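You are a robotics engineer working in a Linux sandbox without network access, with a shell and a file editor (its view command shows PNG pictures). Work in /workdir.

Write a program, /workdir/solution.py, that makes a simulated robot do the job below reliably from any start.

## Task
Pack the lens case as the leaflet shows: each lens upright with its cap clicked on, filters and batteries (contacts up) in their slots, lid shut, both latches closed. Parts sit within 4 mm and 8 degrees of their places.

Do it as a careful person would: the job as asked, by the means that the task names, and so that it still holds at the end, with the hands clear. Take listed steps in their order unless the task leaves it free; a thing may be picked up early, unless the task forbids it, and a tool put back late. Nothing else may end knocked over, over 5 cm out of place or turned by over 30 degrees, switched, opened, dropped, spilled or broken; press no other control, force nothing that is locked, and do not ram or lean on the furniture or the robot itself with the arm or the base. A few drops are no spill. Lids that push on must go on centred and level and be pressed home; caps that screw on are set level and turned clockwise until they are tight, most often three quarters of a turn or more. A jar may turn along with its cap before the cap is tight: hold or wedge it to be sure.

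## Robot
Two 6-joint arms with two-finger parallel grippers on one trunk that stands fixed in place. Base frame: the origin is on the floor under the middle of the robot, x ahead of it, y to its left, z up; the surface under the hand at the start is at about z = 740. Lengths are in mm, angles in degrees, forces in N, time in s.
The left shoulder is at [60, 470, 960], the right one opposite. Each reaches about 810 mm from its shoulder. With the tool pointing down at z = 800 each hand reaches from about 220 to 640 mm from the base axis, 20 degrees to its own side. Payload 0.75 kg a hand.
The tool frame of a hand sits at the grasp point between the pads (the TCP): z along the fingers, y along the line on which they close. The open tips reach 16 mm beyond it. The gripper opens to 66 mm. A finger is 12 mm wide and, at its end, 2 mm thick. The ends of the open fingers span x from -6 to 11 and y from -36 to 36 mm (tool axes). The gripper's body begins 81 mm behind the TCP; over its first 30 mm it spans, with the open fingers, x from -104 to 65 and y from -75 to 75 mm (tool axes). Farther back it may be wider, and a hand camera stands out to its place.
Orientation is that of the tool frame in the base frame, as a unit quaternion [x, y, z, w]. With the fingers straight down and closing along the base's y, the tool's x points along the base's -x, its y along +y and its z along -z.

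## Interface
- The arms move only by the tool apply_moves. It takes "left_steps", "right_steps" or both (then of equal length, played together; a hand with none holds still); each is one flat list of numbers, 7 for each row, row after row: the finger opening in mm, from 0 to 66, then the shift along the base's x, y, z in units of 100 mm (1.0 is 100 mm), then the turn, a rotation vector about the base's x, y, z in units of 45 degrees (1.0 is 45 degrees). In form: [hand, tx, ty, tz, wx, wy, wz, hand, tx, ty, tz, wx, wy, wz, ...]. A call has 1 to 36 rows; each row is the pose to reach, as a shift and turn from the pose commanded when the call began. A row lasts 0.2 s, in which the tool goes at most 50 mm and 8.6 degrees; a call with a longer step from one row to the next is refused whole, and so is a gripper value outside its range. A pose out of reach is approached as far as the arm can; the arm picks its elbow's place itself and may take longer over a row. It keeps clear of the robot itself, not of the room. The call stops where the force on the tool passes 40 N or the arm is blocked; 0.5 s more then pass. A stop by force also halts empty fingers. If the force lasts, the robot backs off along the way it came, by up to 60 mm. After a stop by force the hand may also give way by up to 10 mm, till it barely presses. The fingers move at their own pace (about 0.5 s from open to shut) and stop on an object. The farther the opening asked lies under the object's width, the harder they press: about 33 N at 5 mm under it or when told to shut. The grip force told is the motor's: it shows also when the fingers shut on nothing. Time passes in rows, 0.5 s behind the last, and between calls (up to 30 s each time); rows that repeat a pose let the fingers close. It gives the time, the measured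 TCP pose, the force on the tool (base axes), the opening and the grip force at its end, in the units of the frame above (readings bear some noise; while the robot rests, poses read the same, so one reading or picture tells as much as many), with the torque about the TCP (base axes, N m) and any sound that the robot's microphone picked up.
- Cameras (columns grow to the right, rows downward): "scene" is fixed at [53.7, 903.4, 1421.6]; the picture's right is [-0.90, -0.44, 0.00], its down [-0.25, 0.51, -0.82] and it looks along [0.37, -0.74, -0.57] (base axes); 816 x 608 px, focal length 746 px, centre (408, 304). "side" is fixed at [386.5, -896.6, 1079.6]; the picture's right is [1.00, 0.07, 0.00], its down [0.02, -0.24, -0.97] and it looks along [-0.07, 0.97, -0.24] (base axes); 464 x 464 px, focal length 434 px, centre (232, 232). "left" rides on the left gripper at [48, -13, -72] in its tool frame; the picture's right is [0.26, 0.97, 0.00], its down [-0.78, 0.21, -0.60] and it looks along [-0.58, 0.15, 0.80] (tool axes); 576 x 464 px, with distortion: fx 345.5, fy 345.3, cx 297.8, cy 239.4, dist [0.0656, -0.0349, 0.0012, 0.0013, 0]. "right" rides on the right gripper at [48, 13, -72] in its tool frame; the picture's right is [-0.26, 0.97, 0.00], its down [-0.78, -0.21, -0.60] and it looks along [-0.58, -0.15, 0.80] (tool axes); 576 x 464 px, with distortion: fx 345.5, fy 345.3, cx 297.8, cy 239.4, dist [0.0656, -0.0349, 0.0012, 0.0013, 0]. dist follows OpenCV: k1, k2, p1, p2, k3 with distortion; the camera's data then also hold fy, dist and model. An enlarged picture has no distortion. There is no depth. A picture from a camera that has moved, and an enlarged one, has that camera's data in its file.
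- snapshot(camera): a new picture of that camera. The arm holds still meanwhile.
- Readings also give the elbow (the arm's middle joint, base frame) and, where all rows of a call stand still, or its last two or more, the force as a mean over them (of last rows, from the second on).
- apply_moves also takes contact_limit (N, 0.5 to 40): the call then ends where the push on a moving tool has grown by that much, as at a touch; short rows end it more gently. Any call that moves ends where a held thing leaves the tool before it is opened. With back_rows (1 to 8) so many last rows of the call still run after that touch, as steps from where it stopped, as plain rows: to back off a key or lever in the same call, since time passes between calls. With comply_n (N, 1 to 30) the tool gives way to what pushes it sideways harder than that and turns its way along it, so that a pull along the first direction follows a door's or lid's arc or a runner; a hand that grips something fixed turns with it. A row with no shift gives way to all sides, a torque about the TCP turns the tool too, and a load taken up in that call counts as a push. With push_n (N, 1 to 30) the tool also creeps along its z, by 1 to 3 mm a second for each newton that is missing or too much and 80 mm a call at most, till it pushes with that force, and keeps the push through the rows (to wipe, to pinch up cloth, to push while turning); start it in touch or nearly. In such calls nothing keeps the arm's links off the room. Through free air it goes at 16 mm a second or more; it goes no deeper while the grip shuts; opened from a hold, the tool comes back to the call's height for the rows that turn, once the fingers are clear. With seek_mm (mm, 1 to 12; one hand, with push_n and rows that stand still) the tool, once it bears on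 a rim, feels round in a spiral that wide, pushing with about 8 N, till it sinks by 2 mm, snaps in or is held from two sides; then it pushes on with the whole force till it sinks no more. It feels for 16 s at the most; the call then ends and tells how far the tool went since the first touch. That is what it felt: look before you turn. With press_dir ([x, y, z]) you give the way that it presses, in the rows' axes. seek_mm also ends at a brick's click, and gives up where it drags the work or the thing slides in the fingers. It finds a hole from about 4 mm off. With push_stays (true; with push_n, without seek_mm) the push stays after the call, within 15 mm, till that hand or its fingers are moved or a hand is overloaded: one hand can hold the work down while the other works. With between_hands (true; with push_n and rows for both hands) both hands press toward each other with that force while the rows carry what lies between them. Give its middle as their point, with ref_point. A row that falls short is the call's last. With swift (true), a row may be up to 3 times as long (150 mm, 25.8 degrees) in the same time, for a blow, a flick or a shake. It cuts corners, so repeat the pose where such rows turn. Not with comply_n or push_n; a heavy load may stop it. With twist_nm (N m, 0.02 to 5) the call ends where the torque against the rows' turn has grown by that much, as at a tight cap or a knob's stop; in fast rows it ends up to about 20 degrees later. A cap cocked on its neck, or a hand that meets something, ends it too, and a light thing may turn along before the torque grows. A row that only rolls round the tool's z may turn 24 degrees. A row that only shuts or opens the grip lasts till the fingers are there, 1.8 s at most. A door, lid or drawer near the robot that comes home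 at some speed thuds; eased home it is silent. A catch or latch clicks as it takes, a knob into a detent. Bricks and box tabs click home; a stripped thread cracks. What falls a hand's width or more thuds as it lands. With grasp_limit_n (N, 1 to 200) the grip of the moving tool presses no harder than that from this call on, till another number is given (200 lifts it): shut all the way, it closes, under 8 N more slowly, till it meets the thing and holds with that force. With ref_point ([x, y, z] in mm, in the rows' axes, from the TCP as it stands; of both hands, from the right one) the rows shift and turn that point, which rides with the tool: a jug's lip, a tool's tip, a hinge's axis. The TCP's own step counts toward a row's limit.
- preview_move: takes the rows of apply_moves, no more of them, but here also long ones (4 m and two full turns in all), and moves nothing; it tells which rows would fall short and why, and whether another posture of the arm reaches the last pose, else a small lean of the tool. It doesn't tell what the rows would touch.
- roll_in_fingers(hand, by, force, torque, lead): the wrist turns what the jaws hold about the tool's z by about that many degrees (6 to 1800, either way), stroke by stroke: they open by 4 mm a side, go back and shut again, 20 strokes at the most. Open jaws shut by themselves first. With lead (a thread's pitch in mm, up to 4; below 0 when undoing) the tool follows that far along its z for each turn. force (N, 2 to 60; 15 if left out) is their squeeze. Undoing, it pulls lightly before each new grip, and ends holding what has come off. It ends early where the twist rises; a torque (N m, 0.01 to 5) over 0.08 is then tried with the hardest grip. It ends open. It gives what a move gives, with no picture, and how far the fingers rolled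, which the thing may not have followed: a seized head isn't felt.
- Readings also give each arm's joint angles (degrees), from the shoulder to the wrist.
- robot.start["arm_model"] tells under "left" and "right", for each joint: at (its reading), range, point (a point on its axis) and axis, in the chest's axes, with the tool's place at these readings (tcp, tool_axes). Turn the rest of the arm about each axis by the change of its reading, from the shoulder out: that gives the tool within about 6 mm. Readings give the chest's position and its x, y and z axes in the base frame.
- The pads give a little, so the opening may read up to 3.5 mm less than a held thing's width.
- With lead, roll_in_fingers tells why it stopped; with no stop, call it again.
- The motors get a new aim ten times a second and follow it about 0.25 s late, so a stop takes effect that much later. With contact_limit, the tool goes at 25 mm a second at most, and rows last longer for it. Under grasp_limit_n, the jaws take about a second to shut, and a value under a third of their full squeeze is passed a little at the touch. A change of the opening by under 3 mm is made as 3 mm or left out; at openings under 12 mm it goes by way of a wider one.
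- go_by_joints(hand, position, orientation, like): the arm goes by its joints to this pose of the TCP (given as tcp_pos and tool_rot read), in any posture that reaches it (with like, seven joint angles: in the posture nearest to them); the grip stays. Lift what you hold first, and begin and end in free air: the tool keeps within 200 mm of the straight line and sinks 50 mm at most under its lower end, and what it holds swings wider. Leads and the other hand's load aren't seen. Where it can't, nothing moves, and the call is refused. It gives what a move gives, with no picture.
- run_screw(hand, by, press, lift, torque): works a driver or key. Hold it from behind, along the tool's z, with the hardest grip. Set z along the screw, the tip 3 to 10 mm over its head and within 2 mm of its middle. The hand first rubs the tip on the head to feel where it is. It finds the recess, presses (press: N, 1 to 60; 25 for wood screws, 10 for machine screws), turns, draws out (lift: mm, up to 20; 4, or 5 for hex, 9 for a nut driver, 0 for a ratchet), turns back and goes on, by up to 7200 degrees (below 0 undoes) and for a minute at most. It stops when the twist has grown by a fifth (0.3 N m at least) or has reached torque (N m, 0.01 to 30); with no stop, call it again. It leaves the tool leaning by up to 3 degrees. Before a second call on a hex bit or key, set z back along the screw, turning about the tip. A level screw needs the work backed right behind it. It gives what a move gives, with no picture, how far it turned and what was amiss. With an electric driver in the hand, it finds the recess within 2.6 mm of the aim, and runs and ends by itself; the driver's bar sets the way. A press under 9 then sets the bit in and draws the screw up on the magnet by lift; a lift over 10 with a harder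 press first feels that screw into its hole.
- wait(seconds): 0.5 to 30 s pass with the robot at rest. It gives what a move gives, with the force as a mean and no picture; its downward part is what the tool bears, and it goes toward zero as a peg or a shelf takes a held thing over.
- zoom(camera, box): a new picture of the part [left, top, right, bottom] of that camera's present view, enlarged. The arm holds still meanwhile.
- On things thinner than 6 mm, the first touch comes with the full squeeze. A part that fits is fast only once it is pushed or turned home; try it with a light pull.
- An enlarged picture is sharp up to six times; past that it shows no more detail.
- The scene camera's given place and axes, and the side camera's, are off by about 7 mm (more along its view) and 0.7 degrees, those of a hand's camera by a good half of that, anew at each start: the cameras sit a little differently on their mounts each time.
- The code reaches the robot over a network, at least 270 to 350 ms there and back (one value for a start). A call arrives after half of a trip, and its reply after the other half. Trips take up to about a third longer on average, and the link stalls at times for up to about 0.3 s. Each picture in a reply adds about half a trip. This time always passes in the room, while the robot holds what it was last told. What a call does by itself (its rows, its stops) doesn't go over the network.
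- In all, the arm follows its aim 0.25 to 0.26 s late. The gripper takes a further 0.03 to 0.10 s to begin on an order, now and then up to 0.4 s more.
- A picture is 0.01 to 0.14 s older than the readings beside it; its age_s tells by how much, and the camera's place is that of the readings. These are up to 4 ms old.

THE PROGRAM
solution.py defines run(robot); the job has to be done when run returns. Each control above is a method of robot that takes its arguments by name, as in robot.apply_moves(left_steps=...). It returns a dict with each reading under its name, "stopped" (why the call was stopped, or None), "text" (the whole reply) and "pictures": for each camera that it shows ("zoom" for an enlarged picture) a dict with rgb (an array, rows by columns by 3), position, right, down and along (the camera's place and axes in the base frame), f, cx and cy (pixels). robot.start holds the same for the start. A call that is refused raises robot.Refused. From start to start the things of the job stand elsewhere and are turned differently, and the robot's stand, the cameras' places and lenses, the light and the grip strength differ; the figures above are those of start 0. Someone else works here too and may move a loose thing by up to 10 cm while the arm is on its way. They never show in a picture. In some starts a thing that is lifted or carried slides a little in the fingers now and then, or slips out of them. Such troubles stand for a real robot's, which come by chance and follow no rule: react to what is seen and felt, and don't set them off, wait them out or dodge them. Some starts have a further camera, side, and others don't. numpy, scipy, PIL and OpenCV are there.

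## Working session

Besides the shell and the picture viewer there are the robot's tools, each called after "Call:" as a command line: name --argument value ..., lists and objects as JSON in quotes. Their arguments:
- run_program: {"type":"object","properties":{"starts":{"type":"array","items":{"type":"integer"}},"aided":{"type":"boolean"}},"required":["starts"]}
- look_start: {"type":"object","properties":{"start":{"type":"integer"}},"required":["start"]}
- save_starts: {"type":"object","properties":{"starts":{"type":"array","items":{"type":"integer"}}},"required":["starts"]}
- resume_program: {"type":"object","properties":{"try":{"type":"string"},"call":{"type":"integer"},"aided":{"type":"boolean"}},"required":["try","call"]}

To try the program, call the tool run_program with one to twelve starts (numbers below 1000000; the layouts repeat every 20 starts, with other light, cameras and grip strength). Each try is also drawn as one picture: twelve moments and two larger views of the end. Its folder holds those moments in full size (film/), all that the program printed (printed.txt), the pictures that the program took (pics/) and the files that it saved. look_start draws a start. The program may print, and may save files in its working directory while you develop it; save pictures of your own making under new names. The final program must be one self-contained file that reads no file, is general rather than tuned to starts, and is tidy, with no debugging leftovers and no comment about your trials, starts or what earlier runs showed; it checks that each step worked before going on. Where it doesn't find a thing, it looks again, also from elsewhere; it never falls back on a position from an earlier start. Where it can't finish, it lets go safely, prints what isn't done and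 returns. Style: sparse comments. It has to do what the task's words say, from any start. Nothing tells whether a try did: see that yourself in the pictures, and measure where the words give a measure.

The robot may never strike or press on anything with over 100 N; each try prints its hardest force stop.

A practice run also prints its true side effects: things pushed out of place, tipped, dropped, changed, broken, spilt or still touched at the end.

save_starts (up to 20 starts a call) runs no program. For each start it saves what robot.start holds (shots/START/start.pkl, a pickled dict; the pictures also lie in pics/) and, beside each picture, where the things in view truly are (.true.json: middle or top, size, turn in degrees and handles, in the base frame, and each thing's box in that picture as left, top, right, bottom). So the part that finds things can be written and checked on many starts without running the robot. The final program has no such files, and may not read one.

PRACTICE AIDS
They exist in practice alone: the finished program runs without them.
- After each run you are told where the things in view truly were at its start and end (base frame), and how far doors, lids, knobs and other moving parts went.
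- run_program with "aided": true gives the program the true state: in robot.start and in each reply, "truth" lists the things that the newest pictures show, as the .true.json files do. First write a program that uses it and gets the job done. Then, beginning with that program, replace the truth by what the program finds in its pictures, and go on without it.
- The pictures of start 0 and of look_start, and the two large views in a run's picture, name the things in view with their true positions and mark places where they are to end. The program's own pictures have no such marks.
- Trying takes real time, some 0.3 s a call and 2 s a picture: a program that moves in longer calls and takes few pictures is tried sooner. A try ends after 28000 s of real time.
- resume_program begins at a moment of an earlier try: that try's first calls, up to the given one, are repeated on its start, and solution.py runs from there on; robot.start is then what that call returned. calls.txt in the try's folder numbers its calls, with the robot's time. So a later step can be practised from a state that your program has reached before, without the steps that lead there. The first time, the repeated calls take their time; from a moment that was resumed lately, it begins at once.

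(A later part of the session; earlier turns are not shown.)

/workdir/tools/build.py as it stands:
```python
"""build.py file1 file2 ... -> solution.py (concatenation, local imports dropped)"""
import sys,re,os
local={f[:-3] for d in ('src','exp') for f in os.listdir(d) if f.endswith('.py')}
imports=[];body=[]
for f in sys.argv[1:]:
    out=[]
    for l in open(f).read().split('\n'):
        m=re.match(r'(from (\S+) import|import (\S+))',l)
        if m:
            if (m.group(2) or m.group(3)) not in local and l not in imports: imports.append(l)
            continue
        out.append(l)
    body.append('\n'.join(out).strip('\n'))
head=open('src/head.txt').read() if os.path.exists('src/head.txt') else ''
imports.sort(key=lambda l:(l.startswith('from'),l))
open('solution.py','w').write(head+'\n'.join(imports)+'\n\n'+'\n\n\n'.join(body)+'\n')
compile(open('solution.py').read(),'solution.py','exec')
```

```bash
cd /workdir; wc -l src/*.py exp/spy.py; cat tools/b.sh
```

```text
  243 src/bench.py
   69 src/calib.py
  131 src/edges.py
   62 src/gripper.py
  183 src/hand.py
  260 src/job.py
  119 src/kin.py
  124 src/kit.py
  153 src/parts.py
  215 src/plan.py
  153 src/search.py
   95 src/shapes.py
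  134 src/shut.py
   67 src/view.py
   79 exp/spy.py
 2087 total
#!/bin/bash
# b.sh [spy files...] : build all modules + given files
cd /workdir; python3 tools/build.py src/{kin,view,edges,shapes,gripper,kit,calib,parts,search,hand,plan,bench,job,shut}.py "$@"
```

```bash
cd /workdir; cat src/kin.py src/view.py src/edges.py src/shapes.py
```

```text
import numpy as np
from scipy.spatial.transform import Rotation

UP = np.array([0.0, 0.0, 1.0])


def unit(v):
    v = np.asarray(v, float)
    return v / (np.linalg.norm(v, axis=-1, keepdims=True) + 1e-12)


def rot(v):
    """Rotation matrix of a rotation vector in radians."""
    x, y, z = v
    a = (x * x + y * y + z * z) ** 0.5
    K = np.array([[0, -z, y], [z, 0, -x], [-y, x, 0]], float)
    if a < 1e-9:
        return np.eye(3) + K
    return np.eye(3) + np.sin(a) / a * K + (1 - np.cos(a)) / (a * a) * K @ K


def rotvec(R):
    return Rotation.from_matrix(R).as_rotvec()


def rx(deg):
    return rot((np.radians(deg), 0, 0))


def ry(deg):
    return rot((0, np.radians(deg), 0))


def rz(deg):
    return rot((0, 0, np.radians(deg)))


def pose(R=None, p=(0, 0, 0)):
    T = np.eye(4)
    if R is not None:
        T[:3, :3] = R
    T[:3, 3] = p
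    return T


def inv(T):
    return pose(T[:3, :3].T, -T[:3, :3].T @ T[:3, 3])


def carry(T, pts):
    return np.asarray(pts) @ T[:3, :3].T + T[:3, 3]


def shifted(T, d):
    return pose(T[:3, :3], T[:3, 3] + d)


def angle_between(A, B):
    return float(np.degrees(np.arccos(np.clip((np.trace(A[:3, :3].T @ B[:3, :3]) - 1) / 2, -1, 1))))


def tool_rot(heading, tilt, spin=0.0):
    """Fingers lean by tilt towards heading; with spin 0 the camera is on that far side."""
    return rz(heading) @ ry(-tilt) @ np.diag([1.0, -1.0, -1.0]) @ rz(spin)


class Chain:
    """Kinematics of one arm; angles are six joint readings in degrees."""
    ORDER = [0, 1, 3, 4, 5, 6]

    def __init__(self, model, chest):
        P = np.array(model["point"])[self.ORDER]
        A = unit(np.array(model["axis"])[self.ORDER])
        at = np.array(model["at"])[self.ORDER]
        self.range = np.array(model["range"])[self.ORDER]
        self.shoulder = P[1] + chest
        tcp, tool_z = np.array(model["tcp"]), np.array(model["tool_axes"])[2]
        upper, fore = P[2] - P[1], P[4] - P[2]
        self.upper, self.fore = np.linalg.norm(upper), np.linalg.norm(fore)
        self.hand = np.linalg.norm(tcp - P[4])
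        self.crank = np.degrees(np.arccos(upper[2] / self.upper)) * np.sign(np.cross(UP, upper) @ A[1]) - at[1]
        self.sign = np.array([np.sign(A[0, 2]), 1, 1, np.sign(A[3] @ fore), 1, np.sign(A[5] @ tool_z)])

    def frames(self, q):
        a = np.asarray(q) * self.sign
        R0 = rz(a[0])
        elbow = self.shoulder + R0 @ ry(a[1] + self.crank)[:, 2] * self.upper
        R2 = R0 @ ry(a[1] + a[2])
        wrist = elbow + R2[:, 2] * self.fore
        R3 = R2 @ rz(a[3])
        R5 = R3 @ ry(a[4]) @ rz(a[5])
        axes = np.array([UP, R0[:, 1], R0[:, 1], R2[:, 2], R3[:, 1], R5[:, 2]]) * self.sign[:, None]
        points = np.array([self.shoulder, self.shoulder, elbow, wrist, wrist, wrist])
        return pose(R5, wrist + R5[:, 2] * self.hand), axes, points

    def fk(self, q):
        return self.frames(q)[0]

    def ik(self, T, near=None):
        """Elbow-up solution with the wrist bent downwards, or None where out of reach."""
        w = T[:3, 3] - T[:3, 2] * self.hand - self.shoulder
        d = np.linalg.norm(w)
        if not 60 < d < self.upper + self.fore - 0.5:
            return None
        yaw = np.degrees(np.arctan2(w[1], w[0]))
        line = np.degrees(np.arccos(w[2] / d))
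        up = line - np.degrees(np.arccos((self.upper ** 2 + d * d - self.fore ** 2) / (2 * self.upper * d)))
        fo = line + np.degrees(np.arccos((self.fore ** 2 + d * d - self.upper ** 2) / (2 * self.fore * d)))
        M = (rz(yaw) @ ry(fo)).T @ T[:3, :3]
        a = np.array([yaw, up - self.crank, fo - up + self.crank, np.degrees(np.arctan2(M[1, 2], M[0, 2])),
                      np.degrees(np.arccos(np.clip(M[2, 2], -1, 1))), np.degrees(np.arctan2(M[2, 1], -M[2, 0]))])
        q = a * self.sign
        if near is not None:
            q[[3, 5]] += 360 * np.round((near[[3, 5]] - q[[3, 5]]) / 360)
        return q

    def slack(self, q):
        """Degrees left to the nearest joint limit."""
        return float(np.min(np.minimum(q - self.range[:, 0], self.range[:, 1] - q)))
import cv2
import numpy as np
from kin import *


class View:
    """One picture, freed of its lens's distortion; T is the camera's pose, blind marks pixels of no use."""

    def __init__(self, pic):
        self.h, self.w = pic["rgb"].shape[:2]
        self.f = np.array([pic["f"], pic.get("fy", pic["f"])])
        self.c = np.array([pic["cx"], pic["cy"]]) - 0.5
        K = np.array([[self.f[0], 0, self.c[0]], [0, self.f[1], self.c[1]], [0, 0, 1]])
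        source = cv2.initUndistortRectifyMap(K, np.array(pic.get("dist", np.zeros(5))), None, K, (self.w, self.h),
                                             cv2.CV_32FC2)[0]
        rgb = cv2.remap(np.float32(pic["rgb"]), source, None, cv2.INTER_CUBIC, borderMode=cv2.BORDER_REPLICATE)
        self.img = cv2.GaussianBlur(np.maximum(rgb, 0), (0, 0), 0.7)
        self.blind = np.uint8(~self.inside(source, 0))
        axes = np.array([pic["right"], pic["down"], pic["along"]]).T
        self.read = pose(Rotation.from_matrix(axes).as_matrix(), pic["position"])
        self.T = self.read.copy()

    @property
    def eye(self):
        return self.T[:3, 3]

    def pixels(self, P):
        return np.clip(P[..., :2] / np.maximum(P[..., 2:], 1e-3), -9, 9) * self.f + self.c

    def project(self, pts, T=None):
        T = self.T if T is None else T
        return self.pixels((np.asarray(pts, float) - T[:3, 3]) @ T[:3, :3])

    def on_plane(self, px, z):
        d = np.column_stack([(px - self.c) / self.f, np.ones(len(px))]) @ self.T[:3, :3].T
        return self.eye + d * ((z - self.eye[2]) / np.minimum(d[:, 2:], -1e-3))

    def inside(self, px, margin=2):
        return (px[..., 0] > margin) & (px[..., 0] < self.w - 1 - margin) & \
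               (px[..., 1] > margin) & (px[..., 1] < self.h - 1 - margin)

    def sees(self, pts, solids=()):
        px = self.project(pts)
        seen = self.inside(px, 3) & (sample(self.blind, px, True) == 0)
        for solid in solids:
            seen[seen] = ~solid.hides(self.eye, pts[seen])
        return seen

    def cover(self, clouds, grow=0):
        """Pixels that are blind or lie behind the convex hulls of clouds of points."""
        mask = np.zeros((self.h, self.w), np.uint8)
        for pts in clouds:
            Q = (pts - self.eye) @ self.T[:3, :3]
            Q = Q[Q[:, 2] > 4]
            if len(Q) > 2:
                cv2.fillConvexPoly(mask, cv2.convexHull(np.round(self.pixels(Q)).astype(np.int32)), 1)
        return self.blind | cv2.dilate(mask, np.ones((2 * grow + 1,) * 2, np.uint8))


def sample(img, px, nearest=False):
    flat = np.float32(px).reshape(-1, 2)
    n = len(flat)
    padded = np.zeros((n // 512 * 512 + 512, 2), np.float32)
    padded[:n] = flat
    out = cv2.remap(img, padded.reshape(-1, 512, 2), None, cv2.INTER_NEAREST if nearest else cv2.INTER_LINEAR,
                    borderMode=cv2.BORDER_REPLICATE)
    return out.reshape((-1,) + img.shape[2:])[:n].reshape(px.shape[:-1] + img.shape[2:])
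import cv2
import numpy as np
from view import *

GREY = np.ones(3) / 3 ** 0.5


class Outline:
    """Points on edges: place, tangent, outward direction, colour step (inside minus outside; zero for any)."""

    def __init__(self, P, D, out, colour=(0, 0, 0), ridge=False, weight=1.0):
        self.P = np.asarray(P, float).reshape(-1, 3)
        n = len(self.P)
        self.D, self.out, self.colour = (np.broadcast_to(unit(a), (n, 3)) for a in (D, out, colour))
        self.ridge = np.broadcast_to(ridge, n)
        self.weight = np.broadcast_to(np.asarray(weight, float), n)

    def parts(self):
        return self.P, self.D, self.out, self.colour, self.ridge, self.weight

    def __getitem__(self, keep):
        return Outline(*(a[keep] for a in self.parts()))

    def moved(self, T):
        R = T[:3, :3].T
        return Outline(carry(T, self.P), self.D @ R, self.out @ R, self.colour, self.ridge, self.weight)


def join(outlines):
    return Outline(*(np.concatenate(a) for a in zip(*(o.parts() for o in outlines))))


def segment(a, b, out, step, trim=0.0, **kw):
    a, b = np.asarray(a, float), np.asarray(b, float)
    length = np.linalg.norm(b - a)
    n = max(2, int(round((length - 2 * trim) / step)))
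    s = (trim + (np.arange(n) + 0.5) / n * (length - 2 * trim)) / length
    return Outline(a + s[:, None] * (b - a), b - a, out, **kw)


def rectangle(centre, u, v, step, trim=0.8, **kw):
    c, u, v = (np.asarray(a, float) for a in (centre, u, v))
    return join([segment(c + a - b, c + a + b, a, step, trim, **kw) for a, b in ((u, v), (-u, v), (v, u), (-v, u))])


def circle(centre, r, n=48, **kw):
    a = (np.arange(n) + 0.5) * 2 * np.pi / n
    out = np.stack([np.cos(a), np.sin(a), 0 * a], 1)
    return Outline(np.asarray(centre) + r * out, np.cross(UP, out), out, **kw)


class Matches:
    """Edges of a picture found across the outline of a body at pose B, up to three for each point."""
    FLOOR = 0.035

    def __init__(self, view, outline, reach, B=np.eye(4), hidden=None):
        hidden = view.blind if hidden is None else hidden
        px = view.project(carry(B, outline.P))
        keep = view.inside(px, 3) & (sample(hidden, px, True) == 0)
        o = outline[keep].moved(B)
        self.view, self.P, self.px, self.weight = view, outline.P[keep], px[keep], o.weight
        along = unit(view.project(o.P + 0.2 * o.D) - self.px)
        n = np.stack([-along[:, 1], along[:, 0]], 1)
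        self.n = n * np.where(np.sum(n * (view.project(o.P + 0.2 * o.out) - self.px), 1) < 0, -1, 1)[:, None]
        reach = int(np.ceil(reach))
        steps = np.arange(-reach - 3, reach + 4)
        line = self.px[:, None] + steps[:, None] * self.n[:, None]
        profile = sum(sample(view.img, line + k * along[:, None]) for k in (-1.5, 0, 1.5)) / 3
        slope = (profile[:, 1:-3] - profile[:, 3:-1]) / 2
        bend = (2 * profile[:, 2:-2] - profile[:, :-4] - profile[:, 4:]) / 3
        change = np.where(o.ridge[:, None, None], bend, slope)
        signed = np.einsum("nkc,nc->nk", change, o.colour)
        response = np.where(o.colour.any(1)[:, None], signed, np.linalg.norm(change, axis=2))
        a, b, c = response[:, :-2], response[:, 1:-1], response[:, 2:]
        strength = b / (profile[:, 3:-3].mean(2) + 25)
        good = (b > a) & (b >= c) & (strength > self.FLOOR) & view.inside(line[:, 3:-3], 1)
        strength = np.where(good & (sample(hidden, line[:, 3:-3], True) == 0), strength, 0)
        strength[strength < 0.25 * strength.max(1, initial=0)[:, None]] = 0
        offset = steps[3:-3] + np.clip(0.5 * (a - c) / np.minimum(a - 2 * b + c, -1e-6), -0.5, 0.5)
        best = np.argsort(-strength, 1)[:, :3]
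        strength = np.take_along_axis(strength, best, 1)
        self.offset = np.where(strength > 0, np.take_along_axis(offset, best, 1), 1e3)
        self.clarity = np.minimum(1, strength / (3 * self.FLOOR))

    def residuals(self, P, T):
        """Pixels to the nearest found edge, its clarity, and how the pixels change as the points move."""
        Q = (P - T[:3, 3]) @ T[:3, :3]
        gaps = self.offset - np.sum((self.view.pixels(Q) - self.px) * self.n, 1)[:, None]
        pick = np.argmin(np.abs(gaps), 1)
        rows = np.arange(len(pick))
        g = self.n * self.view.f / np.maximum(Q[:, 2:], 1)
        g = np.column_stack([g, -np.sum(g * Q[:, :2], 1) / np.maximum(Q[:, 2], 1)])
        return gaps[rows, pick], self.clarity[rows, pick] * self.weight, g @ T[:3, :3].T


def tukey(r, scale):
    return np.maximum(0, 1 - (r / scale) ** 2) ** 2


def nudged(T, x):
    """Shift by x[:3] mm and turn about the frame's own origin by x[3:] degrees, in world axes."""
    return pose(rot(np.radians(x[3:])) @ T[:3, :3], T[:3, 3] + x[:3])


def difference(T, T0):
    return np.concatenate([T[:3, 3] - T0[:3, 3], np.degrees(rotvec(T[:3, :3] @ T0[:3, :3].T))])


def fit(links, poses, priors, prior_info, scales):
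    """Poses that lay outlines on their edges, with the edges' information matrix and a score for each link.

    A link is (matches, index of its camera's pose, index of its body's pose); None stands for a fixed one.
    """
    poses = list(poses)
    for step, scale in enumerate(list(scales) + [2.0]):
        info, pull, scores = np.zeros_like(prior_info), np.zeros(len(prior_info)), []
        for m, camera, body in links:
            P = m.P if body is None else carry(poses[body], m.P)
            r, w, g = m.residuals(P, m.view.T if camera is None else poses[camera])
            J = np.zeros((len(r), len(pull)))
            for k, sign in ((camera, -1), (body, 1)):
                if k is not None:
                    J[:, 6 * k:6 * k + 6] = sign * np.column_stack([g, np.radians(np.cross(P - poses[k][:3, 3], g))])
            w = w * tukey(r, scale) / max(1.0, scale / 2) ** 2
            info, pull = info + (J.T * w) @ J, pull + (J.T * w) @ r
            scores.append(float(w.sum()))
        if step == len(scales):
            return poses, info, scores
        off = np.concatenate([difference(T, prior) for T, prior in zip(poses, priors)])
        x = np.linalg.solve(info + prior_info, pull - prior_info @ off)
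        poses = [nudged(T, dx) for T, dx in zip(poses, x.reshape(-1, 6))]
import numpy as np
from edges import *

X, Y = np.eye(3)[:2]


class Solid:
    """A box or a cylinder round its z, by the pose of its middle and its half sizes."""

    def __init__(self, T, half, round_=False):
        self.T, self.half, self.round = T, np.asarray(half, float), round_

    def moved(self, T):
        return Solid(T @ self.T, self.half, self.round)

    def distance(self, pts):
        p = np.abs((pts - self.T[:3, 3]) @ self.T[:3, :3])
        if self.round:
            d = np.stack([np.hypot(p[..., 0], p[..., 1]) - self.half[0], p[..., 2] - self.half[2]], -1)
        else:
            d = p - self.half
        return np.linalg.norm(np.maximum(d, 0), axis=-1) + np.minimum(d.max(-1), 0)

    def hides(self, eye, pts):
        a, d = (eye - self.T[:3, 3]) @ self.T[:3, :3], (pts - eye) @ self.T[:3, :3] + 1e-9
        low, high = (-self.half - a) / d, (self.half - a) / d
        if self.round:
            dd = np.sum(d[:, :2] ** 2, 1)
            middle = -(d[:, :2] @ a[:2]) / dd
            chord = np.sqrt(np.maximum(middle ** 2 - (a[:2] @ a[:2] - self.half[0] ** 2) / dd, 0))
            low[:, :2], high[:, :2] = (middle - chord)[:, None], (middle + chord)[:, None]
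        enter, leave = np.minimum(low, high).max(1), np.maximum(low, high).min(1)
        return (enter < leave) & (leave > 0) & (enter < 0.995)

    def points(self, step=25.0):
        """Points all over the solid's surface."""
        axes = [np.linspace(-h, h, int(np.ceil(2 * h / step)) + 1) for h in self.half]
        if self.round:
            ends = [circle((0, 0, z), r, 12).P for z in axes[2][[0, -1]] for r in np.arange(step / 2, self.half[0], step)]
            P = np.concatenate([circle((0, 0, z), self.half[0], 20).P for z in axes[2]] + ends)
        else:
            P = np.stack(np.meshgrid(*axes), -1).reshape(-1, 3)
            P = P[np.any(np.abs(P) > self.half - 1e-6, 1)]
        return carry(self.T, P)


def block(low, high):
    low, high = np.asarray(low, float), np.asarray(high, float)
    return Solid(pose(None, (low + high) / 2), (high - low) / 2)


class Contour:
    """Edges of a body, each between two faces a and b. Rims show as its silhouette, creases where both faces show."""

    def __init__(self):
        self.pieces = []

    def add(self, outline, a, b=None, rim=False, crease=0.0, bulge=0.0):
        n = len(outline.P)
        faces = [np.broadcast_to(v, (n, 3)) for v in (a, a if b is None else b)]
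        self.pieces.append((outline, *faces, np.full(n, rim), np.full(n, crease), np.full(n, bulge)))
        outlines, *rest = zip(*self.pieces)
        self.all = join(outlines)
        self.a, self.b, self.rim, self.crease, self.bulge = map(np.concatenate, rest)
        return self

    def mark(self, outline, face):
        return self.add(outline, face, crease=1.0)

    def box(self, half, step, bulge=0.0, trim=2.0, crease=0.0, **kw):
        for u, v, w in (np.eye(3), np.eye(3)[[1, 2, 0]], np.eye(3)[[2, 0, 1]]):
            for a, b in ((u, v), (u, -v), (-u, v), (-u, -v)):
                middle = (a + b) * (half - bulge)
                self.add(segment(middle - w * half, middle + w * half, a + b, step, trim, **kw), a, b, True, crease, bulge)
        return self

    def drum(self, r, low, high, n, step):
        for z, end in ((low, -UP), (high, UP)):
            ring = circle((0, 0, z), r, n)
            self.add(ring, end, ring.out, True)
        for z in np.arange(low + step / 2, high - step / 4, step):
            ring = circle((0, 0, z), r, n)
            self.add(Outline(ring.P, UP, ring.out), ring.out @ rz(180 / n), ring.out @ rz(-180 / n), True)
        return self

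    def seen_from(self, eye):
        o = self.all
        ray = unit(eye - o.P)
        a, b = np.sum(self.a * ray, 1), np.sum(self.b * ray, 1)
        rim = self.rim & (a * b < 0)
        across = unit(np.cross(o.D, ray))
        across *= np.sign(np.sum(across * (self.a + self.b), 1))[:, None]
        out = np.where(rim[:, None], across, o.out)
        weight = np.where(rim, 1.0, self.crease * (np.minimum(a, b) > 0.22)) * o.weight
        return Outline(o.P + self.bulge[:, None] * out, o.D, out, o.colour, o.ridge, weight)[weight > 0]
```

```bash
cd /workdir; cat src/gripper.py src/kit.py src/calib.py src/parts.py
```

```text
import numpy as np
from shapes import *

OPEN = 66.0
TIP = np.array([3.9, 0.0, 16.0])


def finger_outline(width):
    parts = []
    for s in (-1, 1):
        y = s * (width / 2 - 0.13)
        back, front = np.array([-0.98, y, 16]), np.array([8.84, y, 16])
        outer = front + (0, s * 2.13, 0)
        parts += [segment(back, back + 56 * np.array([-0.36, s * 0.1, -1]), (-1, -s, 0), 2.5, 1.5, colour=-GREY),
                  segment(outer, outer + 31 * np.array([0.2, s * 0.44, -1]), (1, s * 0.3, 0.5), 2, 1.5, colour=-GREY),
                  segment(back, front, (0, -s, 0.3), 1, 1, colour=-GREY)]
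    return join(parts)


def finger_section(width, side, z):
    """Corners of a finger's cross-section at tool height z."""
    d = 16 - z
    y = width / 2 - 0.13
    return np.array([[x, side * (y + t), z] for x in (-1 - 0.36 * d, 8.9 + 0.2 * d) for t in (0.1 * d, min(2.2 + 0.44 * d, 30))])


def finger_hulls(width):
    hulls = []
    for s in (-1, 1):
        hulls.append(np.concatenate([finger_section(width, s, z) for z in (16, -45, -66)]))
        shoulder = [(20, -40), (28.5, -53), (29.5, -58), (27, -63), (19, -68), (17, -80), (-20, -68)]
        hulls.append(np.array([[x, s * (width / 2 + t), z] for x, z in shoulder for t in (5.5, 18, 31)]))
    return hulls


SHUT_FINGER = np.concatenate([np.vstack([c, (c[:2] + c[2:]) / 2]) for c in (
    finger_section(0, 1, z) for z in (16, 11, 5, -2, -10, -20, -31, -43, -55, -67))])


def finger_points(width):
    finger = SHUT_FINGER + (0, width / 2, 0)
    return np.vstack([finger, finger * (1, -1, 1)])


# The rail, the wrist, the bracket on its two levels, and the camera.
BODY = np.concatenate([block(*b).points(18) for b in (
    ((-22, -76, -112), (24, 76, -81)), ((-36, -28, -215), (26, 28, -112)), ((-106, -23, -150), (-40, 23, -104)),
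    ((-132, -23, -145), (-92, 23, -97)), ((32, -26, -98), (66, 26, -66)))])


def fit_mount(view, width, given):
    """The camera's pose on the gripper, from the fingers' edges."""
    info = np.diag([1 / 16] * 3 + [1 / 0.09] * 3)
    best = (-1, given)
    for shift in np.random.default_rng(0).normal(size=(24, 3)) * (3, 3, 5):
        view.T = given @ pose(None, shift)
        for reach, scales in ((16, [16, 12, 8, 6, 4]), (4, [4, 3, 2, 2])):
            (view.T,), _, (score,) = fit([(Matches(view, finger_outline(width), reach), 0, None)], [view.T], [given],
                                         info, scales)
        if score > best[0]:
            best = (score, view.T)
    return best[1]
import cv2
import numpy as np
from scipy.linalg import block_diag
from gripper import *

# The world frame is the mat's: its origin lies under the middle of the case as first seen, x points to the hinge.
TABLE, RACK, FLOOR, FOAM, RIM, LID = -11.0, 14.0, 8.0, 40.0, 45.0, 45.0
CASE = np.array([90.0, 145.0])
MAT = np.array([[-123.3, -397.9], [163.3, 397.9]])
HINGE = np.array([92.0, 0.0, RIM])
LID_OPEN, LATCH_OPEN = 100.0, 75.0
LATCHES = {"left": 85.0, "right": -85.0}
LENS_HOLES = {"green": (103.0, 23.0), "blue": (41.0, 25.5), "yellow": (-27.0, 28.0), "red": (-101.0, 30.5)}
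FILTER_SLOTS = {"amber": 112.0, "blue": 70.0, "grey": 28.0}
BATTERY_SLOTS = (-40.0, -100.0)
RACK_SLOTS = (-215.0, -265.0, -315.0)
LENS_ROW, TAG_ROW, SLOT_ROW, RACK_ROW = 28.0, 71.0, -50.0, -75.0
TINT = {"green": (-0.3, 1, -0.3), "blue": (-0.3, 0.2, 1), "yellow": (1, 0.6, -0.3), "red": (1, -0.2, -0.2), "amber": (1, 0.3, -0.4),
        "grey": (1, 1, 1)}
MAT_SOLID = block((*MAT[0], TABLE), (*MAT[1], 0))
RACK_SOLID = block((-107, -337, 0), (-43, -193, RACK))
FOAM_SOLID = block((*-CASE, 0), (*CASE, FOAM))
LID_SOLID = block((-182, -145, 0), (-2, 145, LID))
LATCH_SOLID = block((-2, -15, 0), (2, 15, 45))


def lid_pose(angle):
    return pose(ry(angle), HINGE)


def latch_pose(side, angle):
    return pose(ry(-angle), (-98, LATCHES[side], 23))


def kit_outlines():
    holes, marks, mat = [], [], []
    for colour, (y, r) in LENS_HOLES.items():
        holes.append(circle((LENS_ROW, y, FOAM), r, 44, colour=-GREY))
        marks.append(rectangle((TAG_ROW, y, FOAM + 0.1), 5.05 * X, 12.05 * Y, 2.5, colour=TINT[colour]))
    for colour, y in FILTER_SLOTS.items():
        holes.append(rectangle((SLOT_ROW, y, FOAM), 25.9 * X, 4.5 * Y, 4, colour=-GREY))
        marks.append(rectangle((SLOT_ROW, y - 14, FOAM + 0.1), 13.05 * X, 5.05 * Y, 2.5, colour=TINT[colour]))
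    for y in BATTERY_SLOTS:
        holes.append(rectangle((SLOT_ROW, y, FOAM), 20 * X, 11.5 * Y, 4, colour=-GREY))
    rim = rectangle((0, 0, 44.4), 86.3 * X, 141.3 * Y, 5, 14, colour=np.negative(TINT["yellow"]), weight=0.4)
    for x in np.linspace(-108.1, 148.1, 14):
        mat.append(segment((x, -377.9, 0), (x, 377.9, 0), X, 9, colour=GREY, ridge=True, weight=0.6))
    for y in np.linspace(-377.9, 377.9, 39):
        mat.append(segment((-108.1, y, 0), (148.1, y, 0), Y, 9, colour=GREY, ridge=True, weight=0.6))
    middle, half = MAT.mean(0), (MAT[1] - MAT[0]) / 2
    mat.append(rectangle((*middle, 0), half[0] * X, half[1] * Y, 6, 3, colour=(-1, 0.6, 1), weight=0.5))
    return join(holes), join(marks + [rim]), join(mat)


HOLES, MARKS, MAT_LINES = kit_outlines()


def case_outline(eye):
    """The edges in the open case that can show from a place in its frame."""
    ray = eye - HOLES.P
    return join([HOLES[np.sum(ray * HOLES.out, 1) < -0.08 * ray[:, 2]], MARKS])


def track(view, cov, case, case_spread, solids, case_open):
    """Corrects view.T and the case's pose by their edges.

    Gives that pose, the information on the camera, the weight of the matched edges and the share of the case's.
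    """
    priors = [view.T, case]
    prior_info = block_diag(np.linalg.inv(cov), np.diag((case_spread * np.array([1, 1, 0.01, 0.01, 0.01, 0.3])) ** -2))
    draws = np.random.default_rng(0).multivariate_normal(np.zeros(6), cov, 60)
    probe = view.on_plane(view.c + np.array([[0, 0], [-150, -120], [150, -120]]), 0)
    spread = np.sqrt(np.mean([(view.project(probe, nudged(view.T, d)) - view.project(probe)) ** 2 for d in draws[:20]]))
    reach = min(12, 4 + 2.5 * spread + 3 * case_spread)
    clouds = [s.points(60) for s in solids]
    hidden = [view.cover(clouds + [block((*-CASE, 0), (*CASE, RIM)).moved(case).points(60)], 4), view.cover(clouds, 3)]
    outlines = [MAT_LINES[view.inside(view.project(MAT_LINES.P), -5 * spread)]]
    if case_open:
        outlines.append(case_outline(carry(inv(case), view.eye)))
    best = None
    for k in range(int(np.clip((spread / 2) ** 2, 1, 60))):
        poses = [nudged(priors[0], draws[k] * (k > 0)), case]
        for every, far, scales in ((2, reach, np.geomspace(reach, 3, 6)), (1, 4, [3, 2, 1.5, 1.5])):
            view.T = poses[0]
            links = [(Matches(view, o[::every], far, B, mask), 0, body)
                     for o, B, mask, body in zip(outlines, (np.eye(4), poses[1]), hidden, (None, 1))]
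            poses, info, scores = fit(links, poses, priors, prior_info, scales)
        off = np.concatenate([difference(*pair) for pair in zip(poses, priors)])
        merit = sum(scores) - off @ prior_info @ off / 2
        if best is None or merit > best[0]:
            share = (scores[1] + 15) / (links[1][0].weight.sum() + 15) if case_open else 1.0
            best = (merit, poses, info, sum(scores), share)
    _, (view.T, case), info, score, share = best
    camera_info = info[:6, :6] - info[:6, 6:] @ np.linalg.solve((info + prior_info)[6:, 6:], info[6:, :6])
    return case, camera_info, score, share


def find_case(view, height):
    """The case's pose in the frame of view.T from its row of four colour tags, or None; height is the mat's."""
    hue, sat, value = cv2.split(cv2.cvtColor(cv2.GaussianBlur(view.img, (0, 0), 0.7) / 255, cv2.COLOR_RGB2HSV))
    masks = {"green": (hue > 80) & (hue < 165) & (sat > 0.27), "blue": (hue > 200) & (hue < 250) & (sat > 0.27),
             "yellow": (hue > 26) & (hue < 60) & (sat > 0.55), "red": ((hue < 13) | (hue > 340)) & (sat > 0.55)}
    spots = {}
    for colour, mask in masks.items():
        _, _, stats, middles = cv2.connectedComponentsWithStats(np.uint8(mask & (value > 0.1)))
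        P = view.on_plane(middles, height + FOAM)
        area = stats[:, 4] * (np.linalg.norm(P - view.eye, axis=1) / view.f[0]) ** 2
        spots[colour] = P[(area > 100) & (area < 600)] @ np.array([1, 1j, 0])
    tags = {colour: TAG_ROW + 1j * y for colour, (y, _) in LENS_HOLES.items()}
    best = (2.0, None)
    for a, b in (("green", "red"), ("green", "yellow"), ("blue", "red")):
        for pa in spots[a]:
            for pb in spots[b]:
                k = (pb - pa) / (tags[b] - tags[a])
                origin = pa - k * tags[a]
                misses = [np.abs(spots[c] - origin - k * tags[c]).min(initial=99) for c in tags]
                score = sum(max(0, 1 - miss / 8) for miss in misses)
                if 0.8 < abs(k) < 1.25 and score > best[0]:
                    best = (score, (k, origin))
    if best[1] is None:
        return None
    k, origin = best[1]
    on_foam = view.eye + (np.array([origin.real, origin.imag, height + FOAM]) - view.eye) / abs(k)
    return pose(rz(np.degrees(np.angle(k))), on_foam - FOAM * UP)
import numpy as np
from kit import *


class Calibration:
    """What the pictures tell of one arm's true pose: its stand, its joints' offsets and its camera's mount."""
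    SPREAD = np.array([12, 12, 8, 0.3, 0.3, 3.0] + [1.0, 1.2, 1.2, 2.0, 2.0, 2.0] + [1.2] * 3 + [0.25] * 3)
    WOBBLE = np.diag([0.5, 0.5, 0.5, 0.14, 0.14, 0.1]) ** 2

    def __init__(self, chain, mount):
        self.chain, self.mount = chain, mount
        self.restart(np.eye(4))

    def restart(self, stand):
        self.stand, self.x, self.cov = stand, np.zeros(18), np.diag(self.SPREAD ** 2)
        self.seen, self.fix = [], None

    def base(self):
        return nudged(self.stand, self.x[:6])

    def seat(self):
        return self.mount @ pose(rot(np.radians(self.x[15:])), self.x[12:15])

    def camera(self, q):
        """The camera's pose at readings q, and its derivatives by the unknowns."""
        B = self.base()
        T, axes, points = self.chain.frames(q + self.x[6:12])
        C = B @ T @ self.seat()
        turns = np.concatenate([np.eye(3), axes @ B[:3, :3].T, C[:3, :3].T])
        about = np.concatenate([[B[:3, 3]] * 3, carry(B, points), [C[:3, 3]] * 3])
        J = np.zeros((6, 18))
        J[:3, :3], J[:3, 12:15] = np.eye(3), C[:3, :3]
        J[:, np.r_[3:12, 15:18]] = np.column_stack([np.radians(np.cross(turns, C[:3, 3] - about)), turns]).T
        return C, J

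    def expect(self, q):
        C, J = self.camera(q)
        return C, J @ self.cov @ J.T + 2 * self.WOBBLE

    def learn(self, q, C, info):
        self.seen = self.seen[-70:] + [(q, C, info - info @ np.linalg.solve(info + np.linalg.inv(self.WOBBLE), info))]
        for _ in range(2):
            H, b = np.diag(self.SPREAD ** -2), -self.x / self.SPREAD ** 2
            for q_seen, C_seen, W in self.seen:
                model, J = self.camera(q_seen)
                r = difference(C_seen, model)
                W = W / (1 + r @ W @ r / 30)
                H, b = H + J.T @ W @ J, b + J.T @ W @ r
            self.cov = np.linalg.inv(H)
            self.x = self.x + self.cov @ b
        self.fix = None
        tool = self.tool(q)
        self.fix = (tool, difference(C @ inv(self.mount), tool))

    def local(self, T):
        """What the last picture showed beyond the model; it fades with the distance from there."""
        if self.fix is None:
            return np.zeros(6)
        at, fix = self.fix
        return fix * np.exp(-np.sum((T[:3, 3] - at[:3, 3]) ** 2) / 120 ** 2 - angle_between(T, at) ** 2 / 30 ** 2)

    def tool(self, q):
        T = self.base() @ self.chain.fk(q + self.x[6:12]) @ self.seat() @ inv(self.mount)
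        return nudged(T, self.local(T))

    def joints(self, T, near=None):
        T = nudged(T, -self.local(T))
        q = self.chain.ik(inv(self.base()) @ T @ self.mount @ inv(self.seat()), near)
        return None if q is None else q - self.x[6:12]
import numpy as np
from calib import *

# Colours as (log red/green, log blue/green, log brightness) against the mat's: middle and spread.
COLOURS = {"black": [((0.2, -0.1, -0.95), (0.06, 0.07, 0.38)), ((0.04, -0.02, -1.5), (0.13, 0.12, 0.42)),
                     ((0.43, -0.27, -1.75), (0.15, 0.12, 0.28))],
           "green": [((-0.25, -0.4, -0.3), (0.13, 0.11, 0.4)), ((-0.5, -0.6, -0.65), (0.13, 0.12, 0.45))],
           "blue": [((-0.06, 0.28, -0.3), (0.1, 0.09, 0.5)), ((-0.25, 0.38, -0.7), (0.13, 0.11, 0.45))],
           "yellow": [((0.43, -0.95, -0.15), (0.07, 0.35, 0.45))], "red": [((0.95, -0.16, -0.35), (0.22, 0.08, 0.5))],
           "amber": [((0.7, -0.85, -0.35), (0.1, 0.27, 0.5))],
           "grey": [((0.19, -0.13, -0.2), (0.05, 0.06, 0.42)), ((0.33, -0.3, -0.65), (0.05, 0.06, 0.25))],
           "mat": [((0, 0, -0.1), (0.045, 0.045, 0.35))], "foam": [((0.18, -0.08, -0.33), (0.05, 0.05, 0.12))]}
COLOUR_INDEX = {name: k for k, name in enumerate(COLOURS)}


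def log_colour(rgb):
    c = np.log(rgb + 2.5)
    return np.stack([c[..., 0] - c[..., 1], c[..., 2] - c[..., 1], np.log(rgb.mean(-1) + 2.5)], -1)


def mat_colour(view, case, solids):
    """How the mat's colour comes out in a picture, judged by what it shows of the mat and the foam; or None."""
    mat = np.stack(np.meshgrid(np.arange(-98, 150, 19.7), np.arange(-368, 370, 19.9), [0.0]), -1).reshape(-1, 3)
    foam = carry(case, [(x, y, FOAM + 0.5) for x in (-81, -13, 81) for y in range(-130, 131, 10)])
    colours = np.vstack([log_colour(sample(view.img, view.project(P[view.sees(P, solids)]))) - offset
                         for P, offset in ((mat, 0), (foam, np.array(COLOURS["foam"][0][0])))])
    if len(colours) < 16:
        return None
    return np.median(colours[colours[:, 2] >= np.percentile(colours[:, 2], 45)], 0)


def colour_maps(view, white):
    """For each colour and pixel, at half size and with a border: +1 where it has that colour, -1 where not, 0 unseen."""
    x = log_colour(cv2.resize(view.img, None, fx=0.5, fy=0.5, interpolation=cv2.INTER_AREA)) - np.float32(white)
    near = np.array([np.max([np.exp(-0.5 * np.sum(((x - np.float32(m)) / np.float32(s)) ** 2, -1)) for m, s in blobs], 0)
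                     for blobs in COLOURS.values()])
    rivals = near[-2] + near[-1] * (np.arange(len(near)) == COLOUR_INDEX["black"])[:, None, None] + 0.1
    maps = (2.2 * near / (near + rivals) - 1)[:-2] * (1 - view.blind[::2, ::2][:x.shape[0], :x.shape[1]])
    return np.pad(np.float32(maps), ((0, 0), (1, 1), (1, 1)))


class Kind:
    """The shape and the looks of a part; its z points up when it is packed, its x is its thinnest way."""

    def __init__(self, family, colour, half, body, paint, contour):
        self.family, self.colour, self.half, self.contour = family, colour, np.array(half, float), contour
        self.round = family in ("lens", "cap")
        self.solid = Solid(np.eye(4), half, self.round)
        self.mass = 8 * np.prod(half) * 1.4e-6
        self.hull = self.solid.points(6)
        P, normals, area = self.skin()
        colours = np.array([COLOUR_INDEX[paint(p, n) or body] for p, n in zip(P, normals)])
        self.body = COLOUR_INDEX[body]
        halo = Contour().drum(half[0], -half[2], half[2], 14, 25) if self.round else Contour().box(self.half, 17)
        self.probes = np.float32(np.vstack([P, halo.all.P + 4.5 * unit(halo.a + halo.b)]))
        self.probe_colours = np.r_[colours, np.full(len(halo.a), self.body)]
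        self.facing = np.float32(normals * (area * np.where(colours == self.body, 1, 2.5))[:, None])
        self.halo = np.float32([halo.a, halo.b])

    def skin(self):
        """Points spread over the surface, with their normals and areas."""
        r, h, P, normals, area = self.half[0], self.half[2], [], [], []
        if self.round:
            rows = int(np.ceil(h / 5))
            for z in np.linspace(h - min(9, h / 2), 4 - h, rows) if rows > 2 else [1.5]:
                ring = circle((0, 0, z), r, 14)
                P, normals, area = P + [ring.P], normals + [ring.out], area + [np.full(14, 0.9 * r * h / rows)]
            for end in (UP, -UP):
                for share, n, part in ((0.2, 3, 0.12), (0.48, 9, 0.26), (0.8, 14, 0.62)):
                    P, normals = P + [circle(end * h, share * r, n).P], normals + [np.tile(end, (n, 1))]
                    area.append(np.full(n, np.pi * r * r * part / n))
        else:
            counts = np.ceil(self.half / 5.5)
            ticks = [((np.arange(n) + 0.5) * 2 / n - 1) * size for n, size in zip(counts, self.half)]
            for k, normal in enumerate(np.vstack([np.eye(3), -np.eye(3)])):
                face = [[normal[j] * self.half[j]] if j == k % 3 else ticks[j] for j in range(3)]
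                P.append(np.stack(np.meshgrid(*face), -1).reshape(-1, 3))
                normals.append(np.tile(normal, (len(P[-1]), 1)))
                area.append(np.full(len(P[-1]), np.prod(np.delete(2 * self.half / counts, k % 3))))
        return np.vstack(P), np.vstack(normals), np.concatenate(area)

    def evidence(self, view, R, p):
        """How well a picture's colours bear out poses with turns R and places p (-1 to 1), and the share in sight."""
        to_eye = np.float32(unit(np.einsum("hij,hi->hj", R, view.eye - p)))
        skin = np.maximum(to_eye @ self.facing.T, 0)
        halo = np.float32((to_eye @ self.halo[0].T) * (to_eye @ self.halo[1].T) < 0)
        weights = np.hstack([0.65 * skin / skin.sum(1, keepdims=True), -0.35 * halo / (halo.sum(1, keepdims=True) + 0.1)])
        C = view.T[:3, :3]
        Q = np.float32(C.T @ R) @ self.probes.T + np.float32((p - view.eye) @ C)[:, :, None]
        depth = np.maximum(Q[:, 2], 1)
        u, v = (np.clip(Q[:, k] / depth * np.float32(view.f[k] / 2) + np.float32(view.c[k] / 2 + 1.25), 0,
                        view.maps.shape[2 - k] - 1).astype(np.int32) for k in (0, 1))
        found = view.maps[self.probe_colours, v, u]
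        return np.sum(weights * found, 1), np.sum(np.abs(weights) * (found != 0), 1)


def lens_kind(colour, r, length):
    h = length / 2
    contour = Contour().drum(r - 0.3, 1.9 - h, h - 0.5, 48, 4)
    for z, side in ((h - 4.5, UP), (h - 16, -UP)):
        ring = circle((0, 0, z), r, 40)
        contour.mark(Outline(ring.P, ring.D, side, colour=TINT[colour]), ring.out)
    ring = circle((0, 0, 8.9 - h), r - 0.3, 30)
    contour.mark(Outline(ring.P, ring.D, UP, colour=GREY, ridge=True, weight=0.5), ring.out)
    contour.mark(circle((0, 0, h - 1.2), r - 3.0, 30, colour=-GREY, weight=0.5), UP)
    contour.mark(circle((0, 0, h - 3.8), r - 7.1, 40), UP)
    return Kind("lens", colour, (r, r, h), "black", lambda p, n: colour if h - 14 < p[2] < h - 4 else None, contour)


def cap_kind(colour, r):
    contour = Contour().drum(r, -2.2, 4.1, 48, 9).mark(circle((0, 0, 5.5), 0.62 * r, 48, colour=TINT[colour]), UP)
    return Kind("cap", colour, (r, r, 5.5), "black",
                lambda p, n: colour if n[2] > 0.5 and np.hypot(*p[:2]) < 0.6 * r else None, contour)


def filter_kind(colour):
    half = np.array([3.5, 25, 25])
    return Kind("filter", colour, half, colour, lambda p, n: None, Contour().box(half, 2.5, 1.2, 1, crease=0.6))


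def battery_kind():
    half = np.array([10.5, 19, 28])
    contour = Contour().box(half, 2.5, 3.0)
    for y in (-9, -3, 3, 9):
        contour.mark(rectangle((0, y, 28), 4.3 * X, 1.3 * Y, 2.5, 0.4, colour=TINT["yellow"]), UP)
    for face in (X, -X):
        contour.mark(rectangle(10.5 * face + 5.4 * UP, 15 * Y, 14 * UP, 3, colour=GREY), face)

    def paint(p, n):
        if n[2] > 0.5 and abs(p[1]) < 10:
            return None
        return "grey" if abs(n[0]) > 0.5 and abs(p[1]) < 15 and -9 < p[2] < 19 else None
    return Kind("battery", "", half, "black", paint, contour)


LENS_SIZES = {"green": (22.0, 50.0), "blue": (24.5, 56.0), "yellow": (27.0, 62.0), "red": (29.5, 68.0)}
KINDS = [lens_kind(colour, *size) for colour, size in LENS_SIZES.items()] \
    + [cap_kind(colour, size[0]) for colour, size in LENS_SIZES.items()] \
    + [filter_kind(colour) for colour in FILTER_SLOTS] + [battery_kind()] * 2


def refit(kind, views, T, cov, solids, reach=8.0, start=None):
    """A part's pose near T from its edges in the views; also the share of them that is matched, and that in sight."""
    info, B = np.linalg.inv(cov), T if start is None else start
    for far, scales in ((reach, np.geomspace(reach, 3, 5)), (4, [3, 2, 1.5, 1.5])):
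        links, sight = [], 0.0
        for view in views:
            whole = kind.contour.seen_from(carry(inv(B), view.eye))
            outline = whole[view.sees(carry(B, whole.P), solids)]
            links.append((Matches(view, outline, far, B), None, 0))
            sight += outline.weight.sum() / whole.weight.sum()
        (B,), _, scores = fit(links, [B], [T], info, scales)
    return B, sum(scores) / (sum(m.weight.sum() for m, _, _ in links) + 3), sight
```

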